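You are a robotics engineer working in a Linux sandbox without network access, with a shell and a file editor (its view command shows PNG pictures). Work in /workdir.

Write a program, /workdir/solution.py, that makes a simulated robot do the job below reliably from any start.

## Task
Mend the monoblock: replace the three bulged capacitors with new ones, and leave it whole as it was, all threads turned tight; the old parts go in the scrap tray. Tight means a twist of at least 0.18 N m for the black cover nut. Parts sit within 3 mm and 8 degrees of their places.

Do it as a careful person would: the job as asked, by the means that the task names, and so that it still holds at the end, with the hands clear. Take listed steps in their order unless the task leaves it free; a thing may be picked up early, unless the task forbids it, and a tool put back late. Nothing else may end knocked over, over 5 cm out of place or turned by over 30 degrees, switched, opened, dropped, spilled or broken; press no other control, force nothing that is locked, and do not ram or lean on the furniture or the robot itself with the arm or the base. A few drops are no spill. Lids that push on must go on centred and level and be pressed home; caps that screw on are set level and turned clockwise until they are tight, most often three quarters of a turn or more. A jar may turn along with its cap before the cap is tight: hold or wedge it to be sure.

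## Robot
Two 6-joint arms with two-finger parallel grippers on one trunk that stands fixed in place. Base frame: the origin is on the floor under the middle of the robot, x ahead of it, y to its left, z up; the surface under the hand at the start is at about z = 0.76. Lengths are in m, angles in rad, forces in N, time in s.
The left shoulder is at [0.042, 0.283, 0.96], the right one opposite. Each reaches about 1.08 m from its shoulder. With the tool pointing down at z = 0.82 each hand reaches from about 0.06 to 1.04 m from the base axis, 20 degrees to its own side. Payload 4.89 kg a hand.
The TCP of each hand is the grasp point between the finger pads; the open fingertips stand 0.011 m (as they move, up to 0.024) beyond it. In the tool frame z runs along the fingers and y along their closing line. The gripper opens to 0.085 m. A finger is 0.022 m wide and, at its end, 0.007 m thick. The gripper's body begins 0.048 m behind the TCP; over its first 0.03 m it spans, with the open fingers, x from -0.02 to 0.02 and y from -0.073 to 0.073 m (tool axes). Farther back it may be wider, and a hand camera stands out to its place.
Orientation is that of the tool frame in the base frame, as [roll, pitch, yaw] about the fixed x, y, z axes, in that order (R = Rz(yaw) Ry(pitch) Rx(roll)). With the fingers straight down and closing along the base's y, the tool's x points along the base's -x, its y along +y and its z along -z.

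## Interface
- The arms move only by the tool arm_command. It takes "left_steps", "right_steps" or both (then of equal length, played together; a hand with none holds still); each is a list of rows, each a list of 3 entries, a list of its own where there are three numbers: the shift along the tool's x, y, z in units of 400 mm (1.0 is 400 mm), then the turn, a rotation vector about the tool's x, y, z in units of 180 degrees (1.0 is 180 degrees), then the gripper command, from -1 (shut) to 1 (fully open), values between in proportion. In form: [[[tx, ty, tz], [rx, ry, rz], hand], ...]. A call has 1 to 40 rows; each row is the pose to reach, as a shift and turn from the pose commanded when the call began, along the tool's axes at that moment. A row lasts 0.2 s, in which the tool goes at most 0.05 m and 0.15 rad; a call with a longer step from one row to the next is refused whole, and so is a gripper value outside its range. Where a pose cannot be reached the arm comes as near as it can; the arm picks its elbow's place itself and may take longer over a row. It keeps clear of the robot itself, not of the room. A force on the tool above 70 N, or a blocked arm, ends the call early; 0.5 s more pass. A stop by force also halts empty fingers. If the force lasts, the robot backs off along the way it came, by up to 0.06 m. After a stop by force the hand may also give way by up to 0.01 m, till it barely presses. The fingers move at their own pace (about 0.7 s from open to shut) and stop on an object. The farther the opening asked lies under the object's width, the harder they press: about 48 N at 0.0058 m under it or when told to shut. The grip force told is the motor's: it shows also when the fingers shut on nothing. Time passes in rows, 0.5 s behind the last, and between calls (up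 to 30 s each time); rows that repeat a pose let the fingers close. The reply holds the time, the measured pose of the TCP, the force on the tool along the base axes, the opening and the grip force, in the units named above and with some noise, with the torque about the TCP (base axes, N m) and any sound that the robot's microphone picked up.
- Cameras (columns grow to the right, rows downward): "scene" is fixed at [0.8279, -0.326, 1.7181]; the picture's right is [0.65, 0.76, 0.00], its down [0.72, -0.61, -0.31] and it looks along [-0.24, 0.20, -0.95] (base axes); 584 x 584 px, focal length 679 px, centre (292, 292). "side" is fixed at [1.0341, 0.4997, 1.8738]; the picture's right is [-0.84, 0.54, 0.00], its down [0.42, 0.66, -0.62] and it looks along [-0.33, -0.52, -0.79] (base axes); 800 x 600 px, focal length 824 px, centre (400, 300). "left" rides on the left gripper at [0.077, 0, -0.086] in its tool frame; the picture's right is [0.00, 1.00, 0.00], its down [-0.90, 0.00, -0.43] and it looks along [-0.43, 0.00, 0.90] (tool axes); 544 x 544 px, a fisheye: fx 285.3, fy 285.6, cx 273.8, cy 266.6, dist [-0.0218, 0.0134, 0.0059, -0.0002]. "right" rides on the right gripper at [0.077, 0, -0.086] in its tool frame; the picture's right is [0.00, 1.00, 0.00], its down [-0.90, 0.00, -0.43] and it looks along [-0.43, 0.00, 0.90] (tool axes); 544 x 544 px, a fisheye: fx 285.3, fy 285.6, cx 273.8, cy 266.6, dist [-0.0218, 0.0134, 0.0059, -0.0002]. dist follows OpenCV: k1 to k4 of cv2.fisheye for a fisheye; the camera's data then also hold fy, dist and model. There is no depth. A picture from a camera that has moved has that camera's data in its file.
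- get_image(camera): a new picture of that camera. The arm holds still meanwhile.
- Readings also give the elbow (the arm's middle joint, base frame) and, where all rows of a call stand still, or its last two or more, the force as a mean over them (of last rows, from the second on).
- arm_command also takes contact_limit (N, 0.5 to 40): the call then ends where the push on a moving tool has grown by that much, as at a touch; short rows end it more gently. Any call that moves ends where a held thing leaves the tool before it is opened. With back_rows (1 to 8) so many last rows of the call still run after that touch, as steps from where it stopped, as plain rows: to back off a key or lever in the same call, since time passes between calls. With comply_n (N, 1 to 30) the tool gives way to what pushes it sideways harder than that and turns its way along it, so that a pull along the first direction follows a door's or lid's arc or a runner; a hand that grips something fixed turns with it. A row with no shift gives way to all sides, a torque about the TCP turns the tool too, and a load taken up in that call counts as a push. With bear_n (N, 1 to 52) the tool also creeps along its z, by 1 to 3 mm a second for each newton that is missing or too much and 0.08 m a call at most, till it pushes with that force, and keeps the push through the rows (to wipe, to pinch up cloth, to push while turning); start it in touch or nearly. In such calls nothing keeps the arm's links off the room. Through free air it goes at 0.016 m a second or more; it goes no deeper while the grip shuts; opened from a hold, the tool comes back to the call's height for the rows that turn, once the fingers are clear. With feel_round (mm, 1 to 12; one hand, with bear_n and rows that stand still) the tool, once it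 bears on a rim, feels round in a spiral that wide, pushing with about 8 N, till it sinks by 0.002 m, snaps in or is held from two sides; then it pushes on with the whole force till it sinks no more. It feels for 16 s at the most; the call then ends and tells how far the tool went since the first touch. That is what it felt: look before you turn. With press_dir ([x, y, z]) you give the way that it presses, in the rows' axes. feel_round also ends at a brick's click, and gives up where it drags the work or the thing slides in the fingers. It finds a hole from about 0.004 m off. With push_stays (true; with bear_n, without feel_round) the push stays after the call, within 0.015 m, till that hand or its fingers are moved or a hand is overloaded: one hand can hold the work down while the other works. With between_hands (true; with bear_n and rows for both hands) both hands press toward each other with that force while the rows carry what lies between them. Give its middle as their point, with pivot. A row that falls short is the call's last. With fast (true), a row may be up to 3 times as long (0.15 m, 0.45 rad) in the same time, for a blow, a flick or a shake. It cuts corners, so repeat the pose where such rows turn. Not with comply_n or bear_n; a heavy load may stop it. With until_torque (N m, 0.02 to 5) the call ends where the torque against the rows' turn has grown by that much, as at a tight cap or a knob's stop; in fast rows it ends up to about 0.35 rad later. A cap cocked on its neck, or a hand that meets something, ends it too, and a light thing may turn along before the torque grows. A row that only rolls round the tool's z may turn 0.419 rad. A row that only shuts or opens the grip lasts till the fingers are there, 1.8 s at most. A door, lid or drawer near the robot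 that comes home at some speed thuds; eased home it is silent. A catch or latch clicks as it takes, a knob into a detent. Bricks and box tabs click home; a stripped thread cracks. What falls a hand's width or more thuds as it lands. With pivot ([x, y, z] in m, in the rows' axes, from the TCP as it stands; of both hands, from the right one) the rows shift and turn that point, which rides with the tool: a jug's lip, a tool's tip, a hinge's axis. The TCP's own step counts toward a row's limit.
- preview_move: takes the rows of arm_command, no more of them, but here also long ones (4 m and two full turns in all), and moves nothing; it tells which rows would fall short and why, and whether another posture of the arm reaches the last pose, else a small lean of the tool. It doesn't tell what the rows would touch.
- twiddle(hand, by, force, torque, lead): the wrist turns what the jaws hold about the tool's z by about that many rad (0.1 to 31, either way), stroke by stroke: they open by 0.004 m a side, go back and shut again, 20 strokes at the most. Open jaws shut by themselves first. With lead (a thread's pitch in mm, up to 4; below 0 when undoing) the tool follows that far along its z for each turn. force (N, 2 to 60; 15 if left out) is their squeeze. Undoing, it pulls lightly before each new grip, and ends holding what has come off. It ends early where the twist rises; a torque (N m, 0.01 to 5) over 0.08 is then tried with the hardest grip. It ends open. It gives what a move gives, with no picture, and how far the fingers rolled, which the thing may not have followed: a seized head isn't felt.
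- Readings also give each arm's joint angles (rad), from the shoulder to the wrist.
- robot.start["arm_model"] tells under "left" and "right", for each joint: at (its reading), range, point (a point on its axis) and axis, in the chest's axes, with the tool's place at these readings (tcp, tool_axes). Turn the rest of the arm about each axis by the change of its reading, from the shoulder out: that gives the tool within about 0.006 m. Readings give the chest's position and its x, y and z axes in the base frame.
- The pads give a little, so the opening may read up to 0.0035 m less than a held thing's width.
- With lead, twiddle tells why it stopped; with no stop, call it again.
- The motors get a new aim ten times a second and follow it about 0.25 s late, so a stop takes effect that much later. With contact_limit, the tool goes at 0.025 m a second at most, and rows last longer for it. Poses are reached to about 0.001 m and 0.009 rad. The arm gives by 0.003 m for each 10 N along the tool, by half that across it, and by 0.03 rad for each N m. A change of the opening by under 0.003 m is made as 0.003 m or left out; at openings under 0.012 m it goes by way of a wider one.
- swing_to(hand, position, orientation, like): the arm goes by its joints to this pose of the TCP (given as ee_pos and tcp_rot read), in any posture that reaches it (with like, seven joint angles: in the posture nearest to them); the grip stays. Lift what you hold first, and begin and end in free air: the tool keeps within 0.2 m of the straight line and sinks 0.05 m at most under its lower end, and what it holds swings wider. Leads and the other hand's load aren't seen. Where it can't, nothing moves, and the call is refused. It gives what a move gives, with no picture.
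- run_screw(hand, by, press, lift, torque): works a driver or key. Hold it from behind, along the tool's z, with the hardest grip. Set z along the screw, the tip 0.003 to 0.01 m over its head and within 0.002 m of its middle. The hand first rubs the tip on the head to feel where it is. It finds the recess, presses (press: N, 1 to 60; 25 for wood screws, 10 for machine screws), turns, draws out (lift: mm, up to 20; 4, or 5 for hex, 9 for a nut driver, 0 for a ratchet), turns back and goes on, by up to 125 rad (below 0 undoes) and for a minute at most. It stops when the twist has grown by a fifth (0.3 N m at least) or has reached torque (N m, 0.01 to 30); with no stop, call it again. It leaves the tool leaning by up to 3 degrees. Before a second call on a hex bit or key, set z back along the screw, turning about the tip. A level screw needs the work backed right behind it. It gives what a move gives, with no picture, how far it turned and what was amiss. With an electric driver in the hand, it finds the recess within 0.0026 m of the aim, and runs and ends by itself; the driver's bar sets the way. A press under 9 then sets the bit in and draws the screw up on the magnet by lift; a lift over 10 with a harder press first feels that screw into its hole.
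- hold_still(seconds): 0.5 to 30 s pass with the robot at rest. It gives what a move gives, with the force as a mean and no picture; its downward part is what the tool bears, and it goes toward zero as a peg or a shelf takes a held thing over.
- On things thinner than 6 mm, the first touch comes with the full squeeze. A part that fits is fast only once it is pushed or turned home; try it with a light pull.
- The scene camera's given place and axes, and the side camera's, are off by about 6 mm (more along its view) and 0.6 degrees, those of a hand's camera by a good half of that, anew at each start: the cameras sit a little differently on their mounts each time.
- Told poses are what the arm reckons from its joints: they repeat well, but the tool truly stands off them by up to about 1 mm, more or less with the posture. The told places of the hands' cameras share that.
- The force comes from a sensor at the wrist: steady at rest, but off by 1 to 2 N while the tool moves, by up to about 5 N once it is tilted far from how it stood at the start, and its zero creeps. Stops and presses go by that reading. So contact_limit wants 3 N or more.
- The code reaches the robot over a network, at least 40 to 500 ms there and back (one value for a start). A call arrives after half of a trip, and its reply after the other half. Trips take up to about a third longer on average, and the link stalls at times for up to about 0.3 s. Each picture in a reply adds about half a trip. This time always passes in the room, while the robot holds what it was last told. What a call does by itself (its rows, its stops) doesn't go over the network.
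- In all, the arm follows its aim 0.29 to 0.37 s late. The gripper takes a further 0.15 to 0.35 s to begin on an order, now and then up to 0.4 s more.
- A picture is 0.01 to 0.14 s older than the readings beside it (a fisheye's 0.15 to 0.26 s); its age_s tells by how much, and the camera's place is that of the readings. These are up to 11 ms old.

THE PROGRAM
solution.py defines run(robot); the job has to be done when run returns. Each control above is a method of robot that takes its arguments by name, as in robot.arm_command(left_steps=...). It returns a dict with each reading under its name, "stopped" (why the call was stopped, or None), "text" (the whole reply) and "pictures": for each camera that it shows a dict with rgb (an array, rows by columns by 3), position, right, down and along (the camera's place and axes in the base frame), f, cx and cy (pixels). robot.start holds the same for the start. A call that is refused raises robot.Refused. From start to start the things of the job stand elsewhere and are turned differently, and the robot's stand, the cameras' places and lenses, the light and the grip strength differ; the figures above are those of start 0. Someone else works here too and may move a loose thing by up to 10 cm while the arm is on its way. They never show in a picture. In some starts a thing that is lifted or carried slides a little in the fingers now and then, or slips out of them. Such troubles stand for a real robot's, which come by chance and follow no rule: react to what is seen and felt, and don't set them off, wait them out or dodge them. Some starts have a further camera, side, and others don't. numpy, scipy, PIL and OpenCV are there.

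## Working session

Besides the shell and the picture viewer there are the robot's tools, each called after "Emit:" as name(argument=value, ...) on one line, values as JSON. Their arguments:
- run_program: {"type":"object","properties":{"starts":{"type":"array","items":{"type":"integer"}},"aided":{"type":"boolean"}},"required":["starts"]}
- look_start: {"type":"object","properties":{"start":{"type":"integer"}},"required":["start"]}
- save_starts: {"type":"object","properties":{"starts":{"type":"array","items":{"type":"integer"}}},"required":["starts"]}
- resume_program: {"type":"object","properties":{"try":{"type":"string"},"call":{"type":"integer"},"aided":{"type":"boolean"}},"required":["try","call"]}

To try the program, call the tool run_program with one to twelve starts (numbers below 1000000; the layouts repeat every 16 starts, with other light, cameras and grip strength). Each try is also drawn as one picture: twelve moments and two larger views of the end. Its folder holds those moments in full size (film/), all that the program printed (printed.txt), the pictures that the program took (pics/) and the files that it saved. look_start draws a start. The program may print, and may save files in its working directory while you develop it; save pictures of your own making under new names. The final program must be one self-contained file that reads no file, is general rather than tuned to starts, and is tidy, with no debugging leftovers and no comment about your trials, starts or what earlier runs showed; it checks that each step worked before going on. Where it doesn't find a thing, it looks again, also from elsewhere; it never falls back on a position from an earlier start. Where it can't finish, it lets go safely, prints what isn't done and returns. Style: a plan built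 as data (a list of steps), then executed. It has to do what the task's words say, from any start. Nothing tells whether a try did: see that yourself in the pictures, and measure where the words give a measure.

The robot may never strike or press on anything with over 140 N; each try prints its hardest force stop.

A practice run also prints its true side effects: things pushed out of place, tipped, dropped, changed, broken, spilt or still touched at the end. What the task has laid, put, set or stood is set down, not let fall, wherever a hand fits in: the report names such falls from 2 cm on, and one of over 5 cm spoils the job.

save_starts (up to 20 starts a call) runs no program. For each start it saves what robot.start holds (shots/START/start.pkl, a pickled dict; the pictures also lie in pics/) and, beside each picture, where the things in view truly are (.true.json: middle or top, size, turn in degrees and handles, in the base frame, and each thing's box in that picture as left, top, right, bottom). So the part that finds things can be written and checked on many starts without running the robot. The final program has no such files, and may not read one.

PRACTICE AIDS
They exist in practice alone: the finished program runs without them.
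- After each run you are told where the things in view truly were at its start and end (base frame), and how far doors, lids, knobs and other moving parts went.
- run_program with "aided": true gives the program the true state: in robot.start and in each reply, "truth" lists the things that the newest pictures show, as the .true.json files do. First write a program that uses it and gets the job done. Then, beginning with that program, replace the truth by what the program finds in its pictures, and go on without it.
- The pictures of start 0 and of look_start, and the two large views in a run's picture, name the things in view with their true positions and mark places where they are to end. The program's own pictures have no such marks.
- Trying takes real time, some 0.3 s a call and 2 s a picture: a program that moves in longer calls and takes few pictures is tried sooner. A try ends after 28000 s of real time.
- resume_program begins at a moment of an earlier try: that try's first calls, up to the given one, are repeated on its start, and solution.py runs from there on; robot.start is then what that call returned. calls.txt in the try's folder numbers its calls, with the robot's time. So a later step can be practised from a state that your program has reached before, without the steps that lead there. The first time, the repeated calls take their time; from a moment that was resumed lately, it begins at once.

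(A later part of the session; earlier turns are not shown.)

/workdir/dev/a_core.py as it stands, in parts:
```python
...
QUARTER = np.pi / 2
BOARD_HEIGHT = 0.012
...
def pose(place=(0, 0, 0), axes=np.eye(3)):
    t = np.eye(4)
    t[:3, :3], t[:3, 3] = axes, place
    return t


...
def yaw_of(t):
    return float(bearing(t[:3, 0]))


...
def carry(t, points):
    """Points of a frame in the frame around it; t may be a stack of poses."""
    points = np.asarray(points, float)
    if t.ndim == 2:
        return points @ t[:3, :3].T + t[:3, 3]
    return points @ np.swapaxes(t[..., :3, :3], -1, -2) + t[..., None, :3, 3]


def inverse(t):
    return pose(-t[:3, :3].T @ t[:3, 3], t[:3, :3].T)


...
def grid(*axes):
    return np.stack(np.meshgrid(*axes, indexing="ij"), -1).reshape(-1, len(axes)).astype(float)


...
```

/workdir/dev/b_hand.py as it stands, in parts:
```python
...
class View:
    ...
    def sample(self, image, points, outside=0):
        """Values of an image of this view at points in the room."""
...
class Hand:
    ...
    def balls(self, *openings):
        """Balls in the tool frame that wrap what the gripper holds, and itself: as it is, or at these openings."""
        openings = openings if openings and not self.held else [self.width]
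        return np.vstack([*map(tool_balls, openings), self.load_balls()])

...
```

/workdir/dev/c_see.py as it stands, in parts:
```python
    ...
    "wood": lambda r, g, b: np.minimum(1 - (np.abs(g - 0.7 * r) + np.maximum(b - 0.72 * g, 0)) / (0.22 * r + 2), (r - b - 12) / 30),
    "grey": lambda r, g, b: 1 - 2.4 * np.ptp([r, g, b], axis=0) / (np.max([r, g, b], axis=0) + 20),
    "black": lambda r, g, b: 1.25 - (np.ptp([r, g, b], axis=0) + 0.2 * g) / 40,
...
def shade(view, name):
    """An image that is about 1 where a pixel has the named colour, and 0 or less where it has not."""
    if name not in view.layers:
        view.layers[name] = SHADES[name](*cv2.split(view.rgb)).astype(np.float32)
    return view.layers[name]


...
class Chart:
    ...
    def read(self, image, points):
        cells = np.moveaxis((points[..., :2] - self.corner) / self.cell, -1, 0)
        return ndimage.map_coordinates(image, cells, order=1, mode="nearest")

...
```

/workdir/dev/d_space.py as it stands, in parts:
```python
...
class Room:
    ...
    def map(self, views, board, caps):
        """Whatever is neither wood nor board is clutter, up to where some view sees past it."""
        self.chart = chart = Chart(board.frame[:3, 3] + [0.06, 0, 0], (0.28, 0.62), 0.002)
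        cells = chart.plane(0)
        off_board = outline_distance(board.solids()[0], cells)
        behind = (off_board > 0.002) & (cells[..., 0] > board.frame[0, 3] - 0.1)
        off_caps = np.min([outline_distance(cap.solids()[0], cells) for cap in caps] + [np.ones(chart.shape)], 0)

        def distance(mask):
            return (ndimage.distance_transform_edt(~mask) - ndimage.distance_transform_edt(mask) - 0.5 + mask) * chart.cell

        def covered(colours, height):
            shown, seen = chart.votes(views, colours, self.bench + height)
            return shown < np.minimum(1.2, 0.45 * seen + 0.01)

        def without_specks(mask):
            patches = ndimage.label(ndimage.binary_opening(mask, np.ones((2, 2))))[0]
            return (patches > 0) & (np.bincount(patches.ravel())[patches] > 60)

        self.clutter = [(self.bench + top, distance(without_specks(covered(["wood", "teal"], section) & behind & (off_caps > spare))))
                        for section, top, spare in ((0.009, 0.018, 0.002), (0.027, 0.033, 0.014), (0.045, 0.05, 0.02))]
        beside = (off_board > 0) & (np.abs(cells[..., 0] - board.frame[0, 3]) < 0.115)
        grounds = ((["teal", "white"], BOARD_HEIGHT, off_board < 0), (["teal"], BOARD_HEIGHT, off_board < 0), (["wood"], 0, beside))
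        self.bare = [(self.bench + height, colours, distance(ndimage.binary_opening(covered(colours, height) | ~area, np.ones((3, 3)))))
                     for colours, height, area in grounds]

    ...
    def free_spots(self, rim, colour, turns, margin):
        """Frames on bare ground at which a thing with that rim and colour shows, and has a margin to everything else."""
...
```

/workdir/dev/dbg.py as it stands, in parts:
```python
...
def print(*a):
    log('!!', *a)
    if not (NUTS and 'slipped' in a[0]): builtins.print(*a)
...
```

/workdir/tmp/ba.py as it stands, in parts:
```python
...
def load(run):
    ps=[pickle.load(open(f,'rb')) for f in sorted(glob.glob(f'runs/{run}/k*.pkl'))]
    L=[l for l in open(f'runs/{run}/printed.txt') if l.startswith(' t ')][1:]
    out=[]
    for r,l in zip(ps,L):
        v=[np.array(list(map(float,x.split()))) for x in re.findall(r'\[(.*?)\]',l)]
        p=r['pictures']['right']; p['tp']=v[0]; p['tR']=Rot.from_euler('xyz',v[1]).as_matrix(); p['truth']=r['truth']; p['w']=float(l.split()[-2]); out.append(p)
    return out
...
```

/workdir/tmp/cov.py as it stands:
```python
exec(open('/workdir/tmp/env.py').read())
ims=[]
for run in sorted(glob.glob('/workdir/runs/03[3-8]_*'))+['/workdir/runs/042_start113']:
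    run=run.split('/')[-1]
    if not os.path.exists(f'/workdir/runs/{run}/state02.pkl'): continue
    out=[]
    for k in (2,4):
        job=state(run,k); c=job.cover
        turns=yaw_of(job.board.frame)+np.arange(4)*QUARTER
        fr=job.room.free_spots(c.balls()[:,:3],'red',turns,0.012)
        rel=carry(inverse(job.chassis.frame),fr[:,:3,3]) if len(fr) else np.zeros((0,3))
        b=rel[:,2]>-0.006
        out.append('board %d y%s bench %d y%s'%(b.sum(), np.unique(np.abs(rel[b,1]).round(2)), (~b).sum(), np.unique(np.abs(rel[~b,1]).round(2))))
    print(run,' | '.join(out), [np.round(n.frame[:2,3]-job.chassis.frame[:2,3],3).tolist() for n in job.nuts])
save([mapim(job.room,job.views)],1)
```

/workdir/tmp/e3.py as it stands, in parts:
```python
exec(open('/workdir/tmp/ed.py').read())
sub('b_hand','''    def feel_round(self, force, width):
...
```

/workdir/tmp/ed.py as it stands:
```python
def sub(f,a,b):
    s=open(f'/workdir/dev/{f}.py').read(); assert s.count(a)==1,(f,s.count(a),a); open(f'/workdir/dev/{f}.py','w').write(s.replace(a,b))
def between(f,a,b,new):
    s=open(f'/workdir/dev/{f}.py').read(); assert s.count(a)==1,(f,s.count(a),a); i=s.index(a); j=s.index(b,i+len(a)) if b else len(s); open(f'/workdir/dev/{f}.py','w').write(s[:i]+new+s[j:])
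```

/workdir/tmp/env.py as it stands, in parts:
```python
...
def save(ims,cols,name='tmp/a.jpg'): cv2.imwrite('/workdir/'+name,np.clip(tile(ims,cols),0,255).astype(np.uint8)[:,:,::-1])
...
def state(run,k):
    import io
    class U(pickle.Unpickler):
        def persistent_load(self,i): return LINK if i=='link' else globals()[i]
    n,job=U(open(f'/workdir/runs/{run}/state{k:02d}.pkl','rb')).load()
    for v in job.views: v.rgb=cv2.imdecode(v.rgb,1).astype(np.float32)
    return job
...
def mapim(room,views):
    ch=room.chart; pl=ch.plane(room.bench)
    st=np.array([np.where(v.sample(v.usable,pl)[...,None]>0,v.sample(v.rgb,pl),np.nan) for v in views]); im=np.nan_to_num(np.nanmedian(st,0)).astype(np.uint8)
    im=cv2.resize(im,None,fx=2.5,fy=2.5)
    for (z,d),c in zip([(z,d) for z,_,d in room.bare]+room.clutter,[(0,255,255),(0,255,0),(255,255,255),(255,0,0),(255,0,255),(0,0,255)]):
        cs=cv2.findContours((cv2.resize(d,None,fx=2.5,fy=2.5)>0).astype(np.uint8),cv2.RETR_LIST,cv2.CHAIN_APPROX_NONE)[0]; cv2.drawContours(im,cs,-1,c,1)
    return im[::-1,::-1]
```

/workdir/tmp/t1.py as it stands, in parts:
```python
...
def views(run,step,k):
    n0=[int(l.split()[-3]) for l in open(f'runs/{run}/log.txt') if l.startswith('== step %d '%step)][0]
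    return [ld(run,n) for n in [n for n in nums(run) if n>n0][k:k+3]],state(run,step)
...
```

View /workdir/tmp/a.jpg

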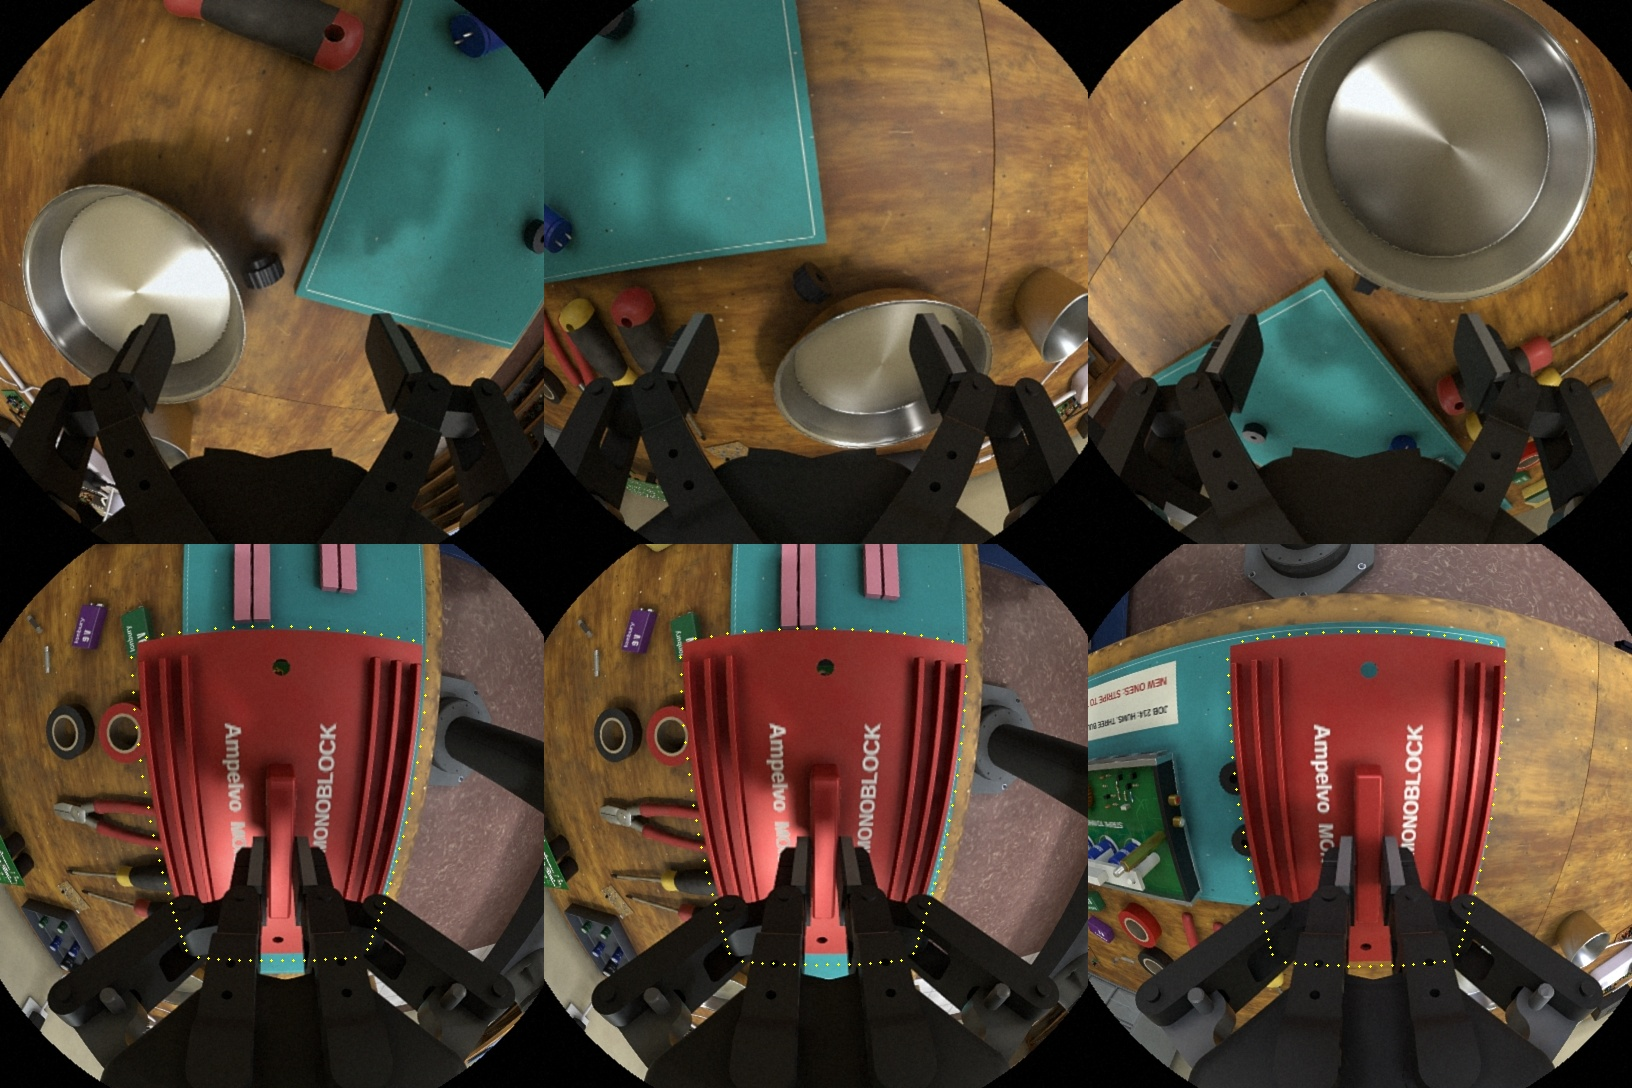

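```bash
cd /workdir && sed -i 's/state02.pkl/state04.pkl/' tmp/cov.py && python3 tmp/cov.py | cut -c1-330
```

```text
034_start102 board 112 y[0.19 0.2  0.21 0.22 0.23 0.24 0.25 0.26 0.27 0.28] bench 380 y[0.43 0.44 0.45 0.46 0.47 0.48 0.49 0.5  0.51 0.52 0.53 0.54 0.55 0.56 0.57 0.58 0.59] | board 22 y[0.25 0.26 0.27 0.28] bench 380 y[0.43 0.44 0.45 0.46 0.47 0.48 0.49 0.5  0.51 0.52 0.53 0.54 0.55 0.56 0.57 0.58 0.59] [[-0.04, 0.16], [0.01, 0
034_start105 board 112 y[0.19 0.2  0.21 0.22 0.23 0.24 0.25 0.26 0.27 0.28] bench 404 y[0.44 0.45 0.46 0.47 0.48 0.49 0.5  0.51 0.52 0.53 0.54 0.55 0.56 0.57 0.58 0.59] | board 22 y[0.25 0.26 0.27 0.28] bench 404 y[0.44 0.45 0.46 0.47 0.48 0.49 0.5  0.51 0.52 0.53 0.54 0.55 0.56 0.57 0.58 0.59] [[-0.04, 0.16], [0.01, 0.16]]
034_start107 board 112 y[0.19 0.2  0.21 0.22 0.23 0.24 0.25 0.26 0.27 0.28] bench 428 y[0.43 0.44 0.45 0.46 0.47 0.48 0.49 0.5  0.51 0.52 0.53 0.54 0.55 0.56 0.57 0.58 0.59] | board 0 y[] bench 428 y[0.43 0.44 0.45 0.46 0.47 0.48 0.49 0.5  0.51 0.52 0.53 0.54 0.55 0.56 0.57 0.58 0.59] [[-0.06, 0.16], [-0.09, 0.2]]
034_start72 board 112 y[0.19 0.2  0.21 0.22 0.23 0.24 0.25 0.26 0.27 0.28] bench 404 y[0.44 0.45 0.46 0.47 0.48 0.49 0.5  0.51 0.52 0.53 0.54 0.55 0.56 0.57 0.58 0.59] | board 22 y[0.25 0.26 0.27 0.28] bench 404 y[0.44 0.45 0.46 0.47 0.48 0.49 0.5  0.51 0.52 0.53 0.54 0.55 0.56 0.57 0.58 0.59] [[-0.04, 0.16], [0.01, 0.16]]
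034_start74 board 112 y[0.19 0.2  0.21 0.22 0.23 0.24 0.25 0.26 0.27 0.28] bench 396 y[0.44 0.45 0.46 0.47 0.48 0.49 0.5  0.51 0.52 0.53 0.54 0.55 0.56 0.57 0.58 0.59] | board 22 y[0.25 0.26 0.27 0.28] bench 396 y[0.44 0.45 0.46 0.47 0.48 0.49 0.5  0.51 0.52 0.53 0.54 0.55 0.56 0.57 0.58 0.59] [[-0.041, 0.16], [0.009, 0.16]]
034_start76 board 112 y[0.19 0.2  0.21 0.22 0.23 0.24 0.25 0.26 0.27 0.28] bench 218 y[0.47 0.48 0.49 0.5  0.51 0.52 0.53 0.54 0.55 0.56 0.57 0.58 0.59] | board 22 y[0.25 0.26 0.27 0.28] bench 218 y[0.47 0.48 0.49 0.5  0.51 0.52 0.53 0.54 0.55 0.56 0.57 0.58 0.59] [[-0.04, 0.159], [0.01, 0.159]]
034_start77 board 112 y[0.19 0.2  0.21 0.22 0.23 0.24 0.25 0.26 0.27 0.28] bench 406 y[0.44 0.45 0.46 0.47 0.48 0.49 0.5  0.51 0.52 0.53 0.54 0.55 0.56 0.57 0.58 0.59] | board 22 y[0.25 0.26 0.27 0.28] bench 406 y[0.44 0.45 0.46 0.47 0.48 0.49 0.5  0.51 0.52 0.53 0.54 0.55 0.56 0.57 0.58 0.59] [[-0.04, 0.16], [0.01, 0.16]]
034_start78 board 112 y[0.19 0.2  0.21 0.22 0.23 0.24 0.25 0.26 0.27 0.28] bench 418 y[0.43 0.44 0.45 0.46 0.47 0.48 0.49 0.5  0.51 0.52 0.53 0.54 0.55 0.56 0.57 0.58 0.59] | board 10 y[0.27 0.28] bench 418 y[0.43 0.44 0.45 0.46 0.47 0.48 0.49 0.5  0.51 0.52 0.53 0.54 0.55 0.56 0.57 0.58 0.59] [[-0.039, 0.16], [0.011, 0.18]]
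034_start84 board 112 y[0.19 0.2  0.21 0.22 0.23 0.24 0.25 0.26 0.27 0.28] bench 416 y[0.43 0.44 0.45 0.46 0.47 0.48 0.49 0.5  0.51 0.52 0.53 0.54 0.55 0.56 0.57 0.58 0.59] | board 22 y[0.25 0.26 0.27 0.28] bench 416 y[0.43 0.44 0.45 0.46 0.47 0.48 0.49 0.5  0.51 0.52 0.53 0.54 0.55 0.56 0.57 0.58 0.59] [[-0.08, 0.15], [-0.03, 0
038_start105 board 112 y[0.19 0.2  0.21 0.22 0.23 0.24 0.25 0.26 0.27 0.28] bench 404 y[0.44 0.45 0.46 0.47 0.48 0.49 0.5  0.51 0.52 0.53 0.54 0.55 0.56 0.57 0.58 0.59] | board 22 y[0.25 0.26 0.27 0.28] bench 404 y[0.44 0.45 0.46 0.47 0.48 0.49 0.5  0.51 0.52 0.53 0.54 0.55 0.56 0.57 0.58 0.59] [[-0.04, 0.16], [0.01, 0.16]]
038_start32 board 112 y[0.19 0.2  0.21 0.22 0.23 0.24 0.25 0.26 0.27 0.28] bench 418 y[0.43 0.44 0.45 0.46 0.47 0.48 0.49 0.5  0.51 0.52 0.53 0.54 0.55 0.56 0.57 0.58 0.59] | board 22 y[0.25 0.26 0.27 0.28] bench 418 y[0.43 0.44 0.45 0.46 0.47 0.48 0.49 0.5  0.51 0.52 0.53 0.54 0.55 0.56 0.57 0.58 0.59] [[-0.04, 0.16], [0.01, 0.
038_start37 board 112 y[0.19 0.2  0.21 0.22 0.23 0.24 0.25 0.26 0.27 0.28] bench 220 y[0.46 0.47 0.48 0.49 0.5  0.51 0.52 0.53 0.54 0.55 0.56 0.57 0.58 0.59] | board 22 y[0.25 0.26 0.27 0.28] bench 220 y[0.46 0.47 0.48 0.49 0.5  0.51 0.52 0.53 0.54 0.55 0.56 0.57 0.58 0.59] [[-0.04, 0.16], [0.01, 0.16]]
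038_start45 board 112 y[0.19 0.2  0.21 0.22 0.23 0.24 0.25 0.26 0.27 0.28] bench 422 y[0.43 0.44 0.45 0.46 0.47 0.48 0.49 0.5  0.51 0.52 0.53 0.54 0.55 0.56 0.57 0.58 0.59] | board 22 y[0.25 0.26 0.27 0.28] bench 422 y[0.43 0.44 0.45 0.46 0.47 0.48 0.49 0.5  0.51 0.52 0.53 0.54 0.55 0.56 0.57 0.58 0.59] [[-0.04, 0.16], [0.01, 0.
038_start54 board 112 y[0.19 0.2  0.21 0.22 0.23 0.24 0.25 0.26 0.27 0.28] bench 374 y[0.43 0.44 0.45 0.46 0.47 0.48 0.49 0.5  0.51 0.52 0.53 0.54 0.55 0.56 0.57 0.58 0.59] | board 22 y[0.25 0.26 0.27 0.28] bench 374 y[0.43 0.44 0.45 0.46 0.47 0.48 0.49 0.5  0.51 0.52 0.53 0.54 0.55 0.56 0.57 0.58 0.59] [[-0.04, 0.16], [0.01, 0.
038_start64 board 112 y[0.19 0.2  0.21 0.22 0.23 0.24 0.25 0.26 0.27 0.28] bench 370 y[0.43 0.44 0.45 0.46 0.47 0.48 0.49 0.5  0.51 0.52 0.53 0.54 0.55 0.56 0.57 0.58 0.59] | board 22 y[0.25 0.26 0.27 0.28] bench 370 y[0.43 0.44 0.45 0.46 0.47 0.48 0.49 0.5  0.51 0.52 0.53 0.54 0.55 0.56 0.57 0.58 0.59] [[-0.04, 0.16], [0.01, 0.
038_start79 board 28 y[0.22 0.23 0.24 0.26 0.27 0.28] bench 424 y[0.43 0.44 0.45 0.46 0.47 0.48 0.49 0.5  0.51 0.52 0.53 0.54 0.55 0.56 0.57 0.58 0.59] | board 0 y[] bench 424 y[0.43 0.44 0.45 0.46 0.47 0.48 0.49 0.5  0.51 0.52 0.53 0.54 0.55 0.56 0.57 0.58 0.59] [[-0.071, 0.25], [-0.041, 0.29]]
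038_start85 board 112 y[0.19 0.2  0.21 0.22 0.23 0.24 0.25 0.26 0.27 0.28] bench 410 y[0.43 0.44 0.45 0.46 0.47 0.48 0.49 0.5  0.51 0.52 0.53 0.54 0.55 0.56 0.57 0.58 0.59] | board 22 y[0.25 0.26 0.27 0.28] bench 410 y[0.43 0.44 0.45 0.46 0.47 0.48 0.49 0.5  0.51 0.52 0.53 0.54 0.55 0.56 0.57 0.58 0.59] [[-0.04, 0.16], [0.01, 0.
042_start113 board 112 y[0.19 0.2  0.21 0.22 0.23 0.24 0.25 0.26 0.27 0.28] bench 70 y[0.47 0.48 0.49 0.5  0.51 0.52 0.53 0.54] | board 0 y[] bench 70 y[0.47 0.48 0.49 0.5  0.51 0.52 0.53 0.54] [[0.02, 0.16], [-0.01, 0.2]]
```

View /workdir/tmp/a.jpg

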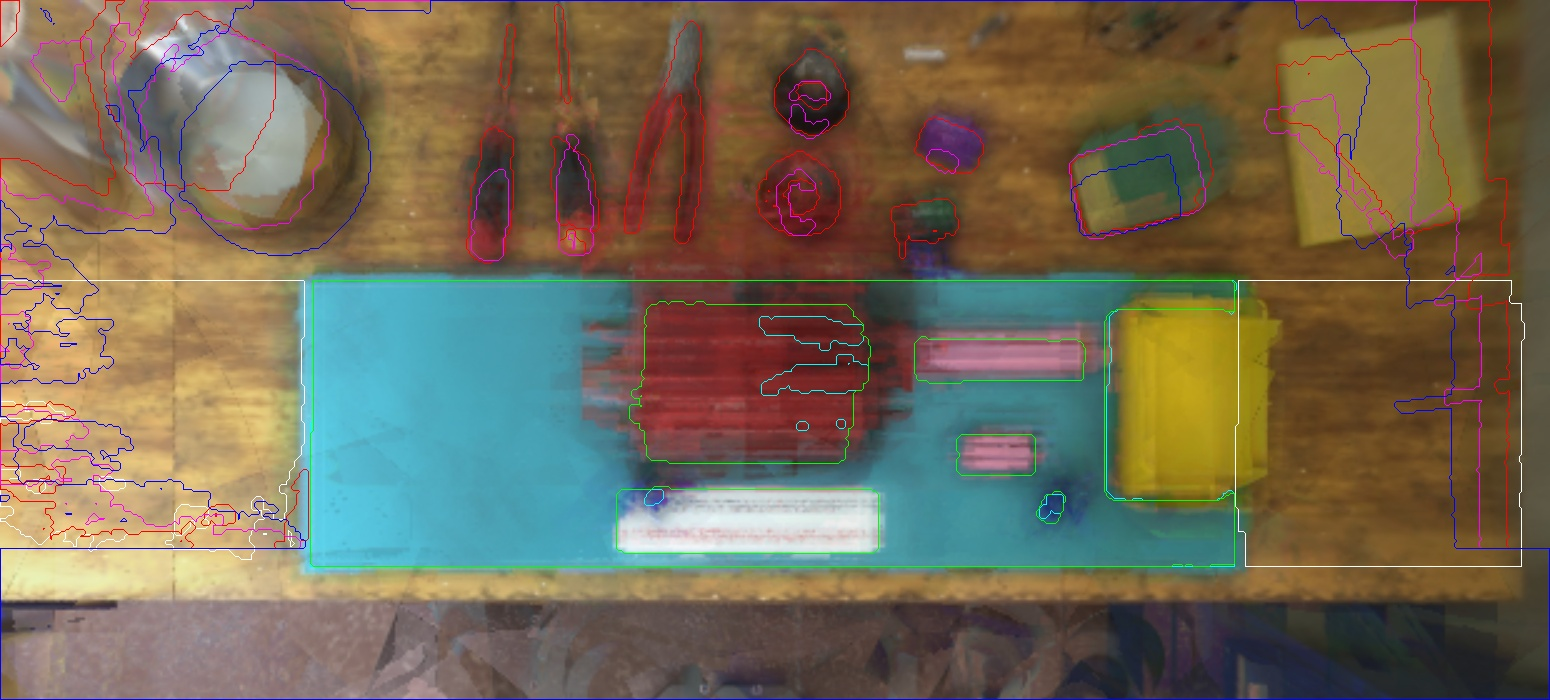

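```bash
cd /workdir && cat > tmp/wood.py <<'EOF'
exec(open('/workdir/tmp/env.py').read())
job=state('042_start113',4)
pts=carry(job.board.frame,grid((-0.09,-0.03,0.05),(0.42,0.5,0.58),[0]))
for i,v in enumerate(job.views):
    u=v.sample(v.usable,pts)>0
    if u.any(): print(i,' '.join('%d,%d,%d:%.1f'%(*c,w) if ok else '-' for c,w,ok in zip(v.sample(cv2.blur(v.rgb,(3,3)),pts),v.sample(shade(v,'wood'),pts),u)))
save([job.views[k].rgb for k in (0,3,6,7)]+[np.repeat(np.clip(shade(job.views[k],'wood'),0,1)[...,None]*255,3,2) for k in (0,3,6,7)],4)
EOF
python3 tmp/wood.py; ls runs/041_start115 runs/041_start115/pics | head -20; ls runs/041_start115/pics | wc -l; head -5 runs/041_start115/calls.txt | cut -c1-200; grep -n feel_round runs/041_start115/calls.txt | cut -c1-200
```

```text
0 165,141,101:0.3 205,178,115:0.3 202,171,107:0.4 183,150,92:0.5 189,157,94:0.4 174,147,99:0.4 134,101,69:0.8 152,119,77:0.6 180,146,90:0.5
1 - - - 177,144,83:0.5 - - 134,100,66:0.8 153,120,76:0.6 -
4 199,170,121:0.3 231,206,137:0.1 226,193,125:0.3 214,181,112:0.4 220,187,115:0.3 - 161,126,87:0.7 183,144,92:0.6 -
5 - - - - - - 171,132,91:0.7 - -
6 208,186,156:-0.3 244,221,160:0.1 - 222,189,135:0.4 233,201,133:0.3 217,186,134:0.3 166,133,104:0.4 193,156,108:0.5 222,184,120:0.4
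7 180,159,134:-0.3 224,203,155:-0.1 224,195,139:0.2 190,157,105:0.4 205,175,121:0.3 - 136,103,73:0.7 164,133,93:0.5 -
11 214,178,128:0.5 253,208,137:0.4 253,213,140:0.4 224,186,128:0.5 249,200,127:0.5 232,184,125:0.6 187,146,105:0.7 209,154,99:0.8 229,174,112:0.7
13 - - - - - - 192,140,95:0.9 - -
14 - - - 249,196,125:0.6 254,212,135:0.4 - 206,152,103:0.8 - -
runs/041_start115:
calls.txt
film
film.png
pics
printed.txt
solution.py

runs/041_start115/pics:
000_left.json
000_left.png
000_right.json
000_right.png
000_scene.json
000_scene.png
000_side.json
000_side.png
001_scene.json
001_scene.png
002_side.json
474
1 0.2 s get_image
2 0.5 s get_image
3 0.9 s get_image
4 1.2 s get_image
5 3.3 s arm_command
```

View /workdir/tmp/a.jpg

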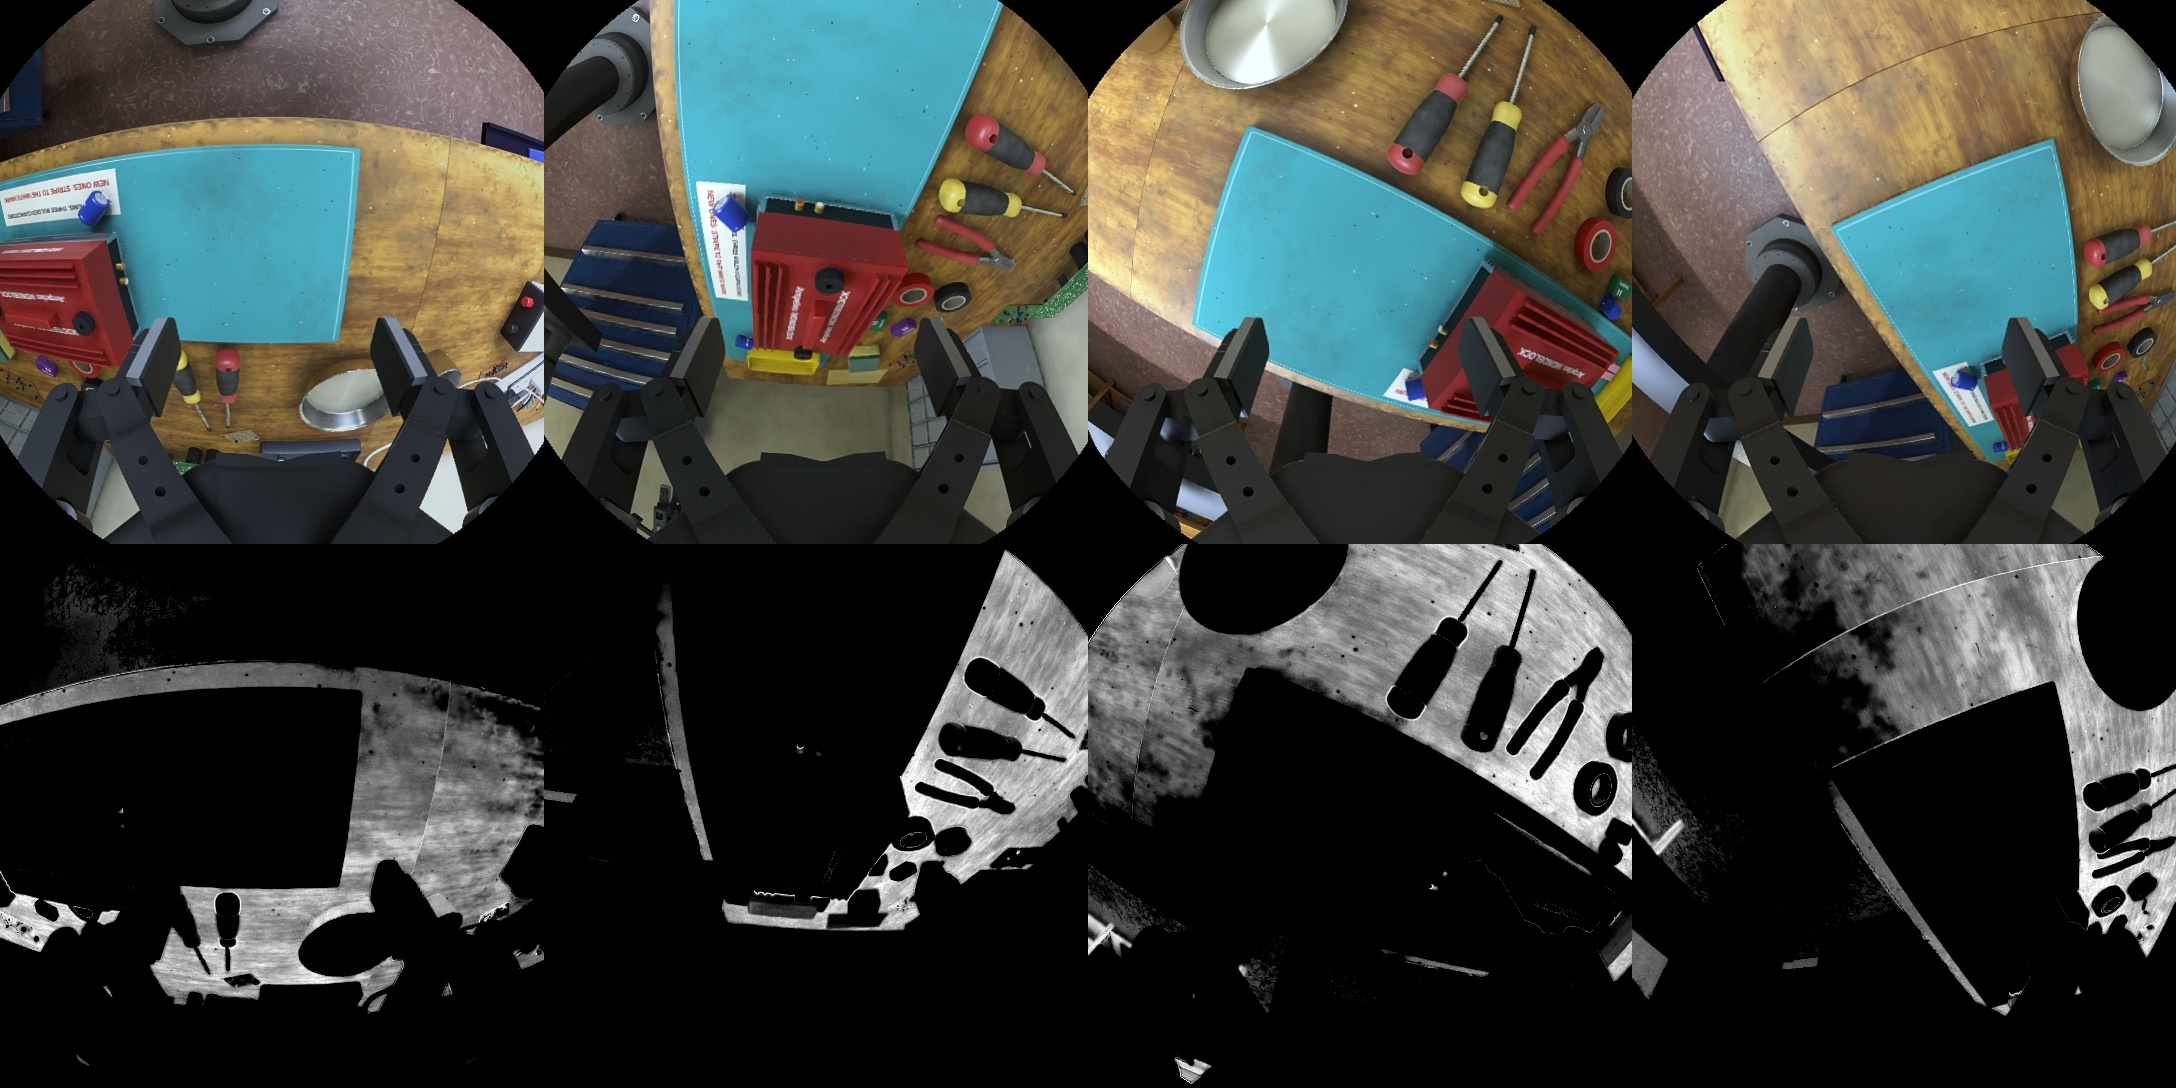

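```bash
cd /workdir && python3 - <<'EOF'
exec(open('tmp/ed.py').read())
sub('c_see','''    "grey": lambda''','''    "lit wood": lambda r, g, b: np.minimum(2 - np.abs(g - 0.6 * r - 0.4 * b) / (0.1 * np.abs(r - b) + 1), (r - b - 30) / 25),
    "grey": lambda''')
sub('d_space','''        behind = (off_board > 0.002) & (cells[..., 0] > board.frame[0, 3] - 0.1)
''','''        beside = (off_board > 0) & (np.abs(cells[..., 0] - board.frame[0, 3]) < 0.115)
''')
between('d_space','        self.clutter = [(self.bench + top','        self.bare = [(self.bench','''        wood = ["wood", "lit wood"]
        behind = (off_board > 0.002) & (cells[..., 0] > board.frame[0, 3] - 0.1) & (covered(wood, 0) | ~beside)
        self.clutter = [(self.bench + top, distance(without_specks(covered(["wood", "teal"], section) & behind & (off_caps > spare))))
                        for section, top, spare in ((0.009, 0.018, 0.002), (0.027, 0.033, 0.014), (0.045, 0.05, 0.02))]
        grounds = ((["teal", "white"], BOARD_HEIGHT, off_board < 0), (["teal"], BOARD_HEIGHT, off_board < 0), (wood, 0, beside))
''')
EOF
cat > tmp/cov2.py <<'EOF'
exec(open('/workdir/tmp/env.py').read())
ims=[]
for run in ('042_start113','034_start76','038_start37','038_start64'):
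    job=state(run,2); job.room.map(job.views,job.board,job.loose); c=job.cover
    fr=job.room.free_spots(c.balls()[:,:3],'red',yaw_of(job.board.frame)+np.arange(4)*QUARTER,0.012); print(run,len(fr))
    ims.append(cv2.resize(np.ascontiguousarray(mapim(job.room,job.views)),None,fx=0.6,fy=0.6,interpolation=cv2.INTER_AREA))
save(ims,2)
EOF
python3 tmp/cov2.py
```

```text
042_start113 404
034_start76 508
038_start37 524
038_start64 530
```

View /workdir/tmp/a.jpg

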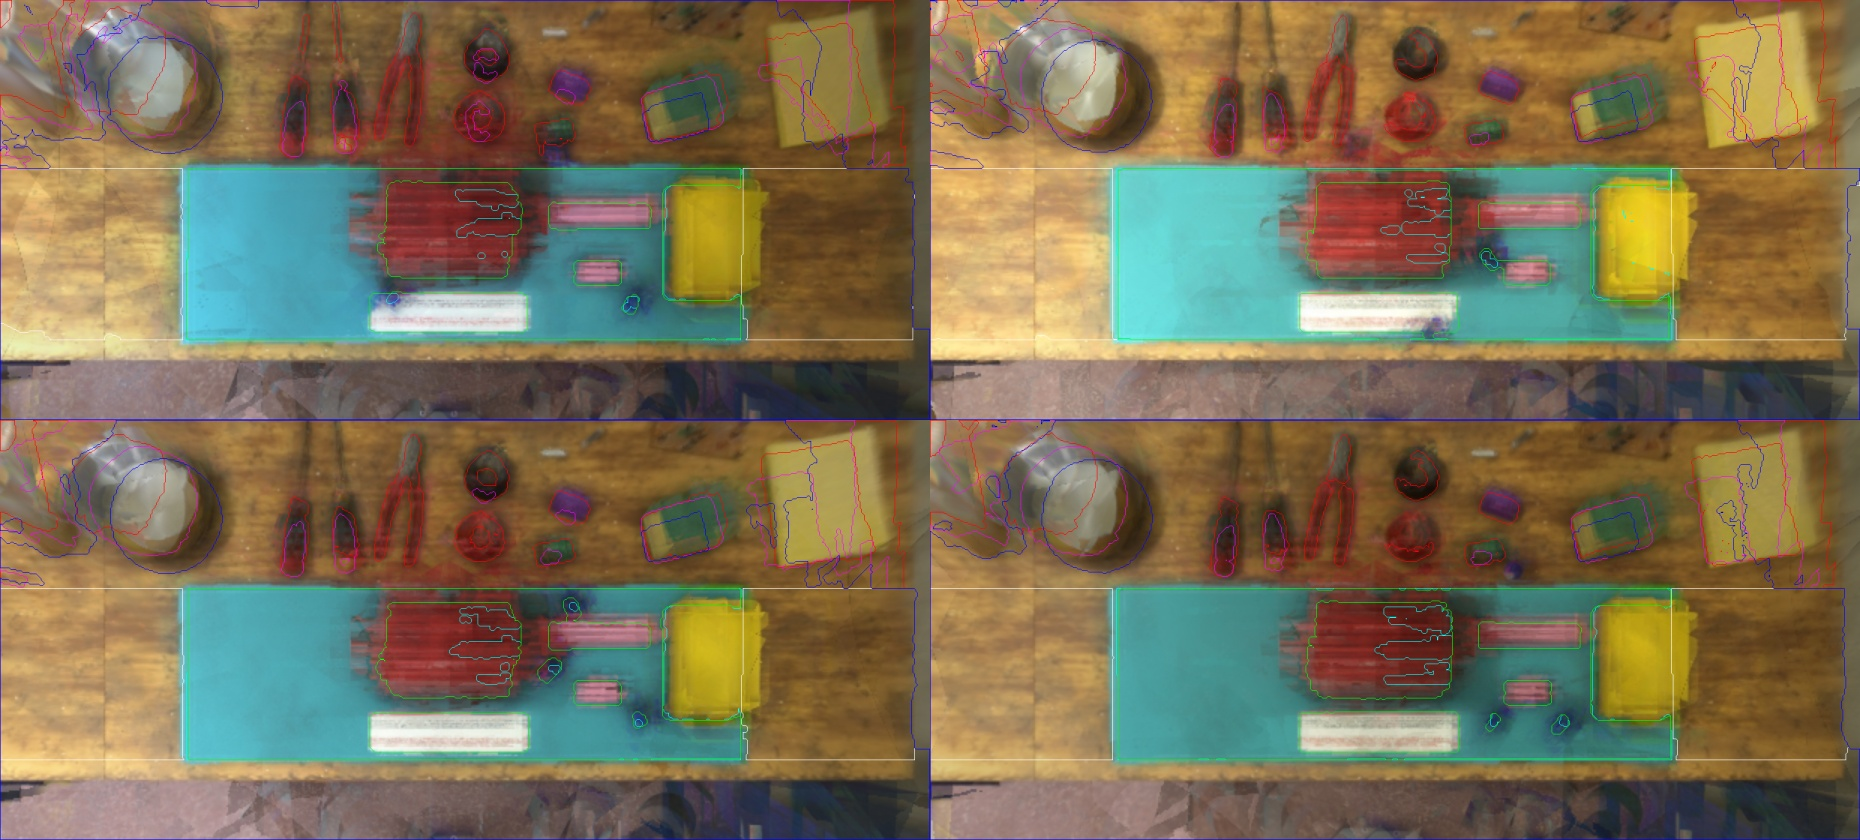

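View /workdir/runs/041_start115/film.png

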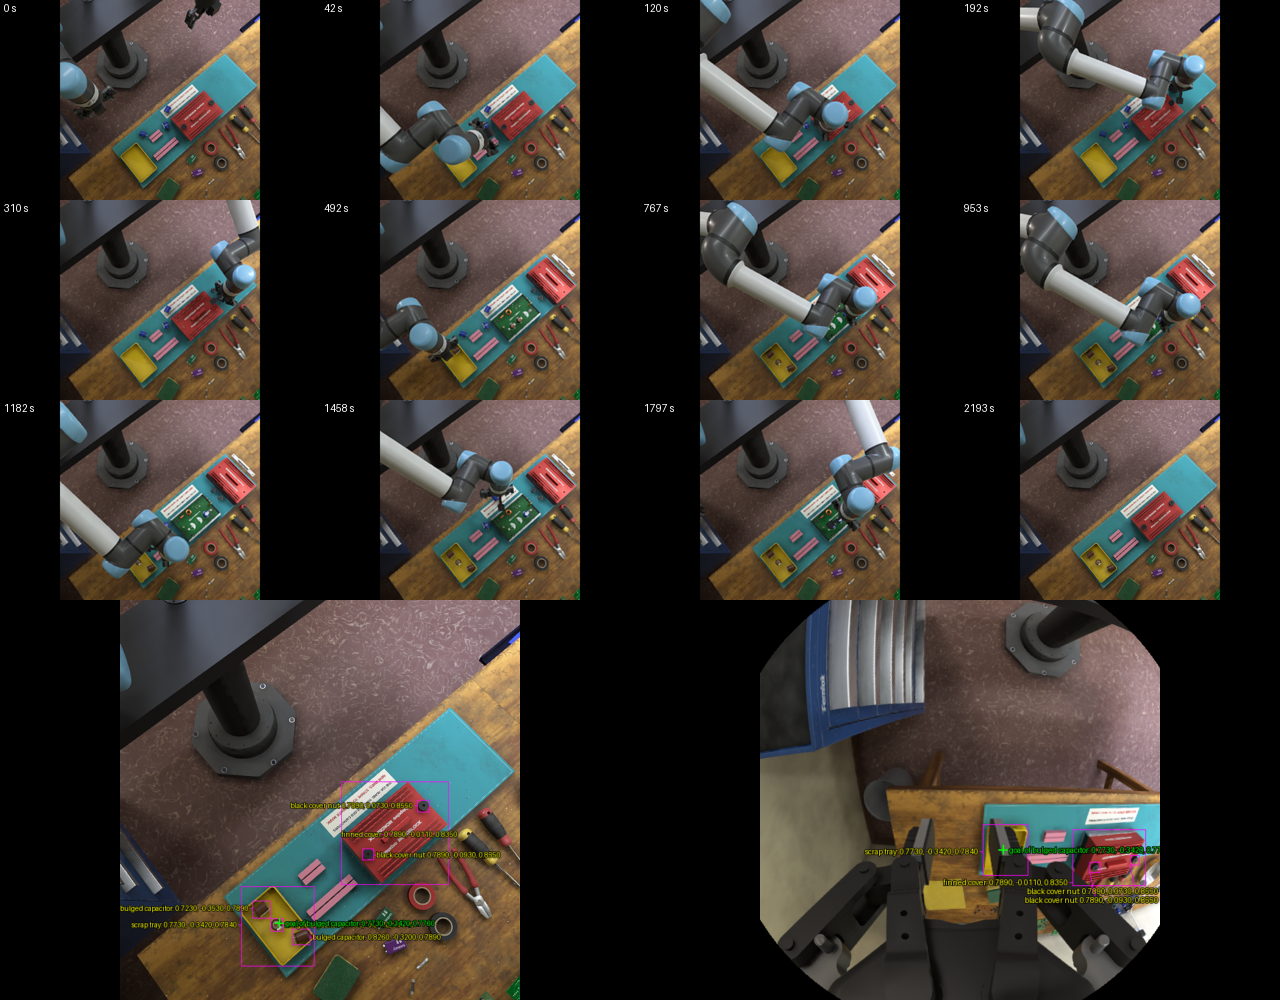

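```bash
cd /workdir && cat runs/041_start115/pics/100_*.json | head -c 700; echo; cat > tmp/p115.py <<'EOF'
exec(open('/workdir/tmp/env.py').read())
run=sys.argv[1]
calls=[l.split() for l in open(f'runs/{run}/calls.txt') if 'get_image' in l]
fs=[f for f in sorted(glob.glob(f'runs/{run}/pics/*.json')) if '/000_' not in f]
for c,f in zip(calls,fs):
    if float(sys.argv[2])<float(c[1])<float(sys.argv[3]):
        j=json.load(open(f)); ax=np.stack([j['right'],j['down'],j['along']],1)
        cam=pose((0.077,0,-0.086),np.array([[0,1,0],[-0.9025,0,-0.4307],[-0.4307,0,0.9025]]).T)
        t=pose(j['position'],ax)@inverse(cam)
        print(f.split('/')[-1][:5],c[0],c[1],t[:3,3].round(3),'%.2f'%t[2,2],end=' | ')
EOF
python3 tmp/p115.py 041_start115 640 1500
```

```text
210_l 332 656.5 [0.767 0.241 0.888] -1.00 | 212_l 334 658.9 [ 0.811 -0.01   0.891] -1.00 | 214_l 336 661.5 [ 0.811 -0.009  0.892] -1.00 | 217_l 338 664.2 [ 0.812 -0.01   0.892] -1.00 | 219_l 340 666.6 [ 0.81  -0.011  0.897] -1.00 | 227_l 342 669.0 [0.749 0.37  0.814] -1.00 | 237_l 344 677.2 [0.75  0.37  0.832] -1.00 | 241_r 352 689.1 [ 0.772 -0.343  0.868] -1.00 | 243_r 354 694.7 [ 0.774 -0.342  0.869] -1.00 | 245_r 365 712.8 [ 0.772 -0.342  0.869] -1.00 | 247_r 367 715.1 [0.808 0.033 0.884] -1.00 | 249_r 369 717.5 [0.81  0.033 0.885] -1.00 | 251_r 371 723.6 [0.809 0.031 0.885] -1.00 | 254_r 373 726.0 [0.809 0.02  0.865] -0.98 | 272_r 375 728.4 [ 0.723 -0.342  0.834] -0.98 | 284_r 377 735.4 [ 0.772 -0.342  0.867] -1.00 | 286_r 386 752.6 [ 0.773 -0.341  0.868] -1.00 | 288_r 398 775.8 [ 0.772 -0.341  0.867] -1.00 | 290_r 400 778.2 [ 0.772 -0.341  0.867] -1.00 | 292_r 402 780.6 [ 0.773 -0.341  0.867] -1.00 | 294_r 404 783.6 [ 0.772 -0.342  0.868] -1.00 | 296_r 406 786.1 [ 0.808 -0.011  0.884] -1.00 | 298_r 408 788.4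 [ 0.809 -0.009  0.884] -1.00 | 300_r 410 795.1 [ 0.807 -0.009  0.884] -1.00 | 303_r 416 804.1 [ 0.816 -0.018  0.865] -0.98 | 320_r 418 812.0 [ 0.812 -0.344  0.836] -0.98 | 331_r 429 829.4 [ 0.773 -0.34   0.866] -1.00 | 333_r 431 831.8 [ 0.775 -0.341  0.866] -1.00 | 335_r 433 834.2 [ 0.773 -0.342  0.867] -1.00 | 338_r 435 840.0 [ 0.773 -0.342  0.867] -1.00 | 340_r 437 843.3 [ 0.774 -0.341  0.867] -1.00 | 342_r 439 845.7 [ 0.773 -0.341  0.867] -1.00 | 344_r 441 852.0 [ 0.807 -0.051  0.882] -1.00 | 346_r 450 868.7 [ 0.809 -0.051  0.883] -1.00 | 348_r 460 890.0 [ 0.808 -0.052  0.882] -1.00 | 350_r 467 907.9 [ 0.81  -0.063  0.864] -0.98 | 365_r 477 929.6 [ 0.771 -0.342  0.835] -0.98 | 376_r 486 951.3 [ 0.773 -0.342  0.867] -1.00 | 378_r 504 986.9 [ 0.774 -0.341  0.867] -1.00 | 380_r 506 992.7 [ 0.773 -0.34   0.867] -1.00 | 382_r 508 996.4 [ 0.688 -0.249  0.834] -1.00 | 384_r 510 998.8 [ 0.69  -0.249  0.834] -1.00 | 386_r 512 1001.2 [ 0.689 -0.25   0.834] -1.00 | 388_r 514 1008.0 [ 0.659 -0.268  0.83 ] -0.79 | 397_r 522 1020.0 [ 0.68  -0.254  0.818] -0.79 | 399_r 531 1033.4 [ 0.811 -0.271  0.839] -0.61 | 410_r 540 1046.7 [ 0.808 -0.257  0.85 ] -1.00 | 412_r 549 1060.7 [ 0.809 -0.255  0.85 ] -1.00 | 414_r 551 1064.4 [ 0.808 -0.255  0.85 ] -1.00 | 417_r 553 1066.8 [0.808 0.034 0.882] -1.00 | 419_r 555 1069.2 [0.81  0.033 0.882] -1.00 | 421_r 557 1075.5 [0.809 0.032 0.882] -1.00 | 423_r 565 1087.9 [ 0.809 -0.255  0.855] -1.00 | 432_r 571 1099.6 [0.809 0.033 0.849] -1.00 | 445_r 577 1108.5 [0.81  0.033 0.883] -1.00 | 447_r 586 1121.8 [0.811 0.033 0.884] -1.00 | 449_r 593 1132.4 [0.811 0.032 0.883] -1.00 | 451_r 599 1150.1 [ 0.675 -0.086  0.833] -1.00 | 453_r 601 1154.8 [ 0.676 -0.084  0.833] -1.00 | 455_r 610 1168.7 [ 0.674 -0.084  0.833] -1.00 | 457_r 619 1182.2 [ 0.688 -0.118  0.83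 ] -0.79 | 463_r 628 1195.6 [ 0.678 -0.095  0.819] -0.79 | 466_r 637 1210.0 [ 0.809 -0.271  0.839] -0.61 | 477_r 646 1223.7 [ 0.808 -0.257  0.85 ] -1.00 | 479_r 655 1239.3 [ 0.809 -0.255  0.851] -1.00 | 481_r 664 1251.8 [ 0.807 -0.255  0.851] -1.00 | 483_r 673 1264.4 [ 0.809 -0.011  0.884] -1.00 | 485_r 679 1273.7 [ 0.811 -0.01   0.884] -1.00 | 487_r 687 1293.3 [ 0.81  -0.011  0.884] -1.00 | 489_r 689 1297.8 [ 0.814 -0.25   0.855] -0.99 | 499_r 698 1311.5 [ 0.812 -0.007  0.849] -0.99 | 509_r 704 1321.5 [ 0.812 -0.008  0.849] -0.99 | 517_r 713 1335.5 [ 0.812 -0.009  0.849] -0.99 | 527_r 722 1349.5 [ 0.812 -0.009  0.85 ] -0.99 | 536_r 731 1363.2 [ 0.812 -0.008  0.849] -0.99 | 555_r 740 1378.9 [ 0.811 -0.009  0.836] -1.00 | 557_r 749 1391.3 [ 0.807 -0.258  0.845] -0.99 | 559_r 758 1404.0 [ 0.807 -0.209  0.844] -1.00 | 561_r 767 1417.2 [ 0.809 -0.21   0.843] -1.00 | 563_r 780 1448.9 [ 0.808 -0.211  0.843] -1.00 | 566_r 782 1451.4 [ 0.807 -0.258  0.845] -0.99 | 574_r 784 1453.8 [ 0.807 -0.239  0.845] -0.99 | 583_r 786 1458.0 [ 0.807 -0.22   0.845] -0.99 | 592_r 788 1460.3 [ 0.807 -0.201  0.845] -0.99 | 601_r 790 1462.7 [ 0.732 -0.221  0.844] -0.99 | 604_r 792 1471.8 [ 0.732 -0.207  0.843] -1.00 | 606_r 800 1484.2 [ 0.733 -0.207  0.843] -1.00 | 608_r 802 1486.6 [ 0.732 -0.209  0.843] -1.00 | cat: 'runs/041_start115/pics/100_*.json': No such file or directory
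```

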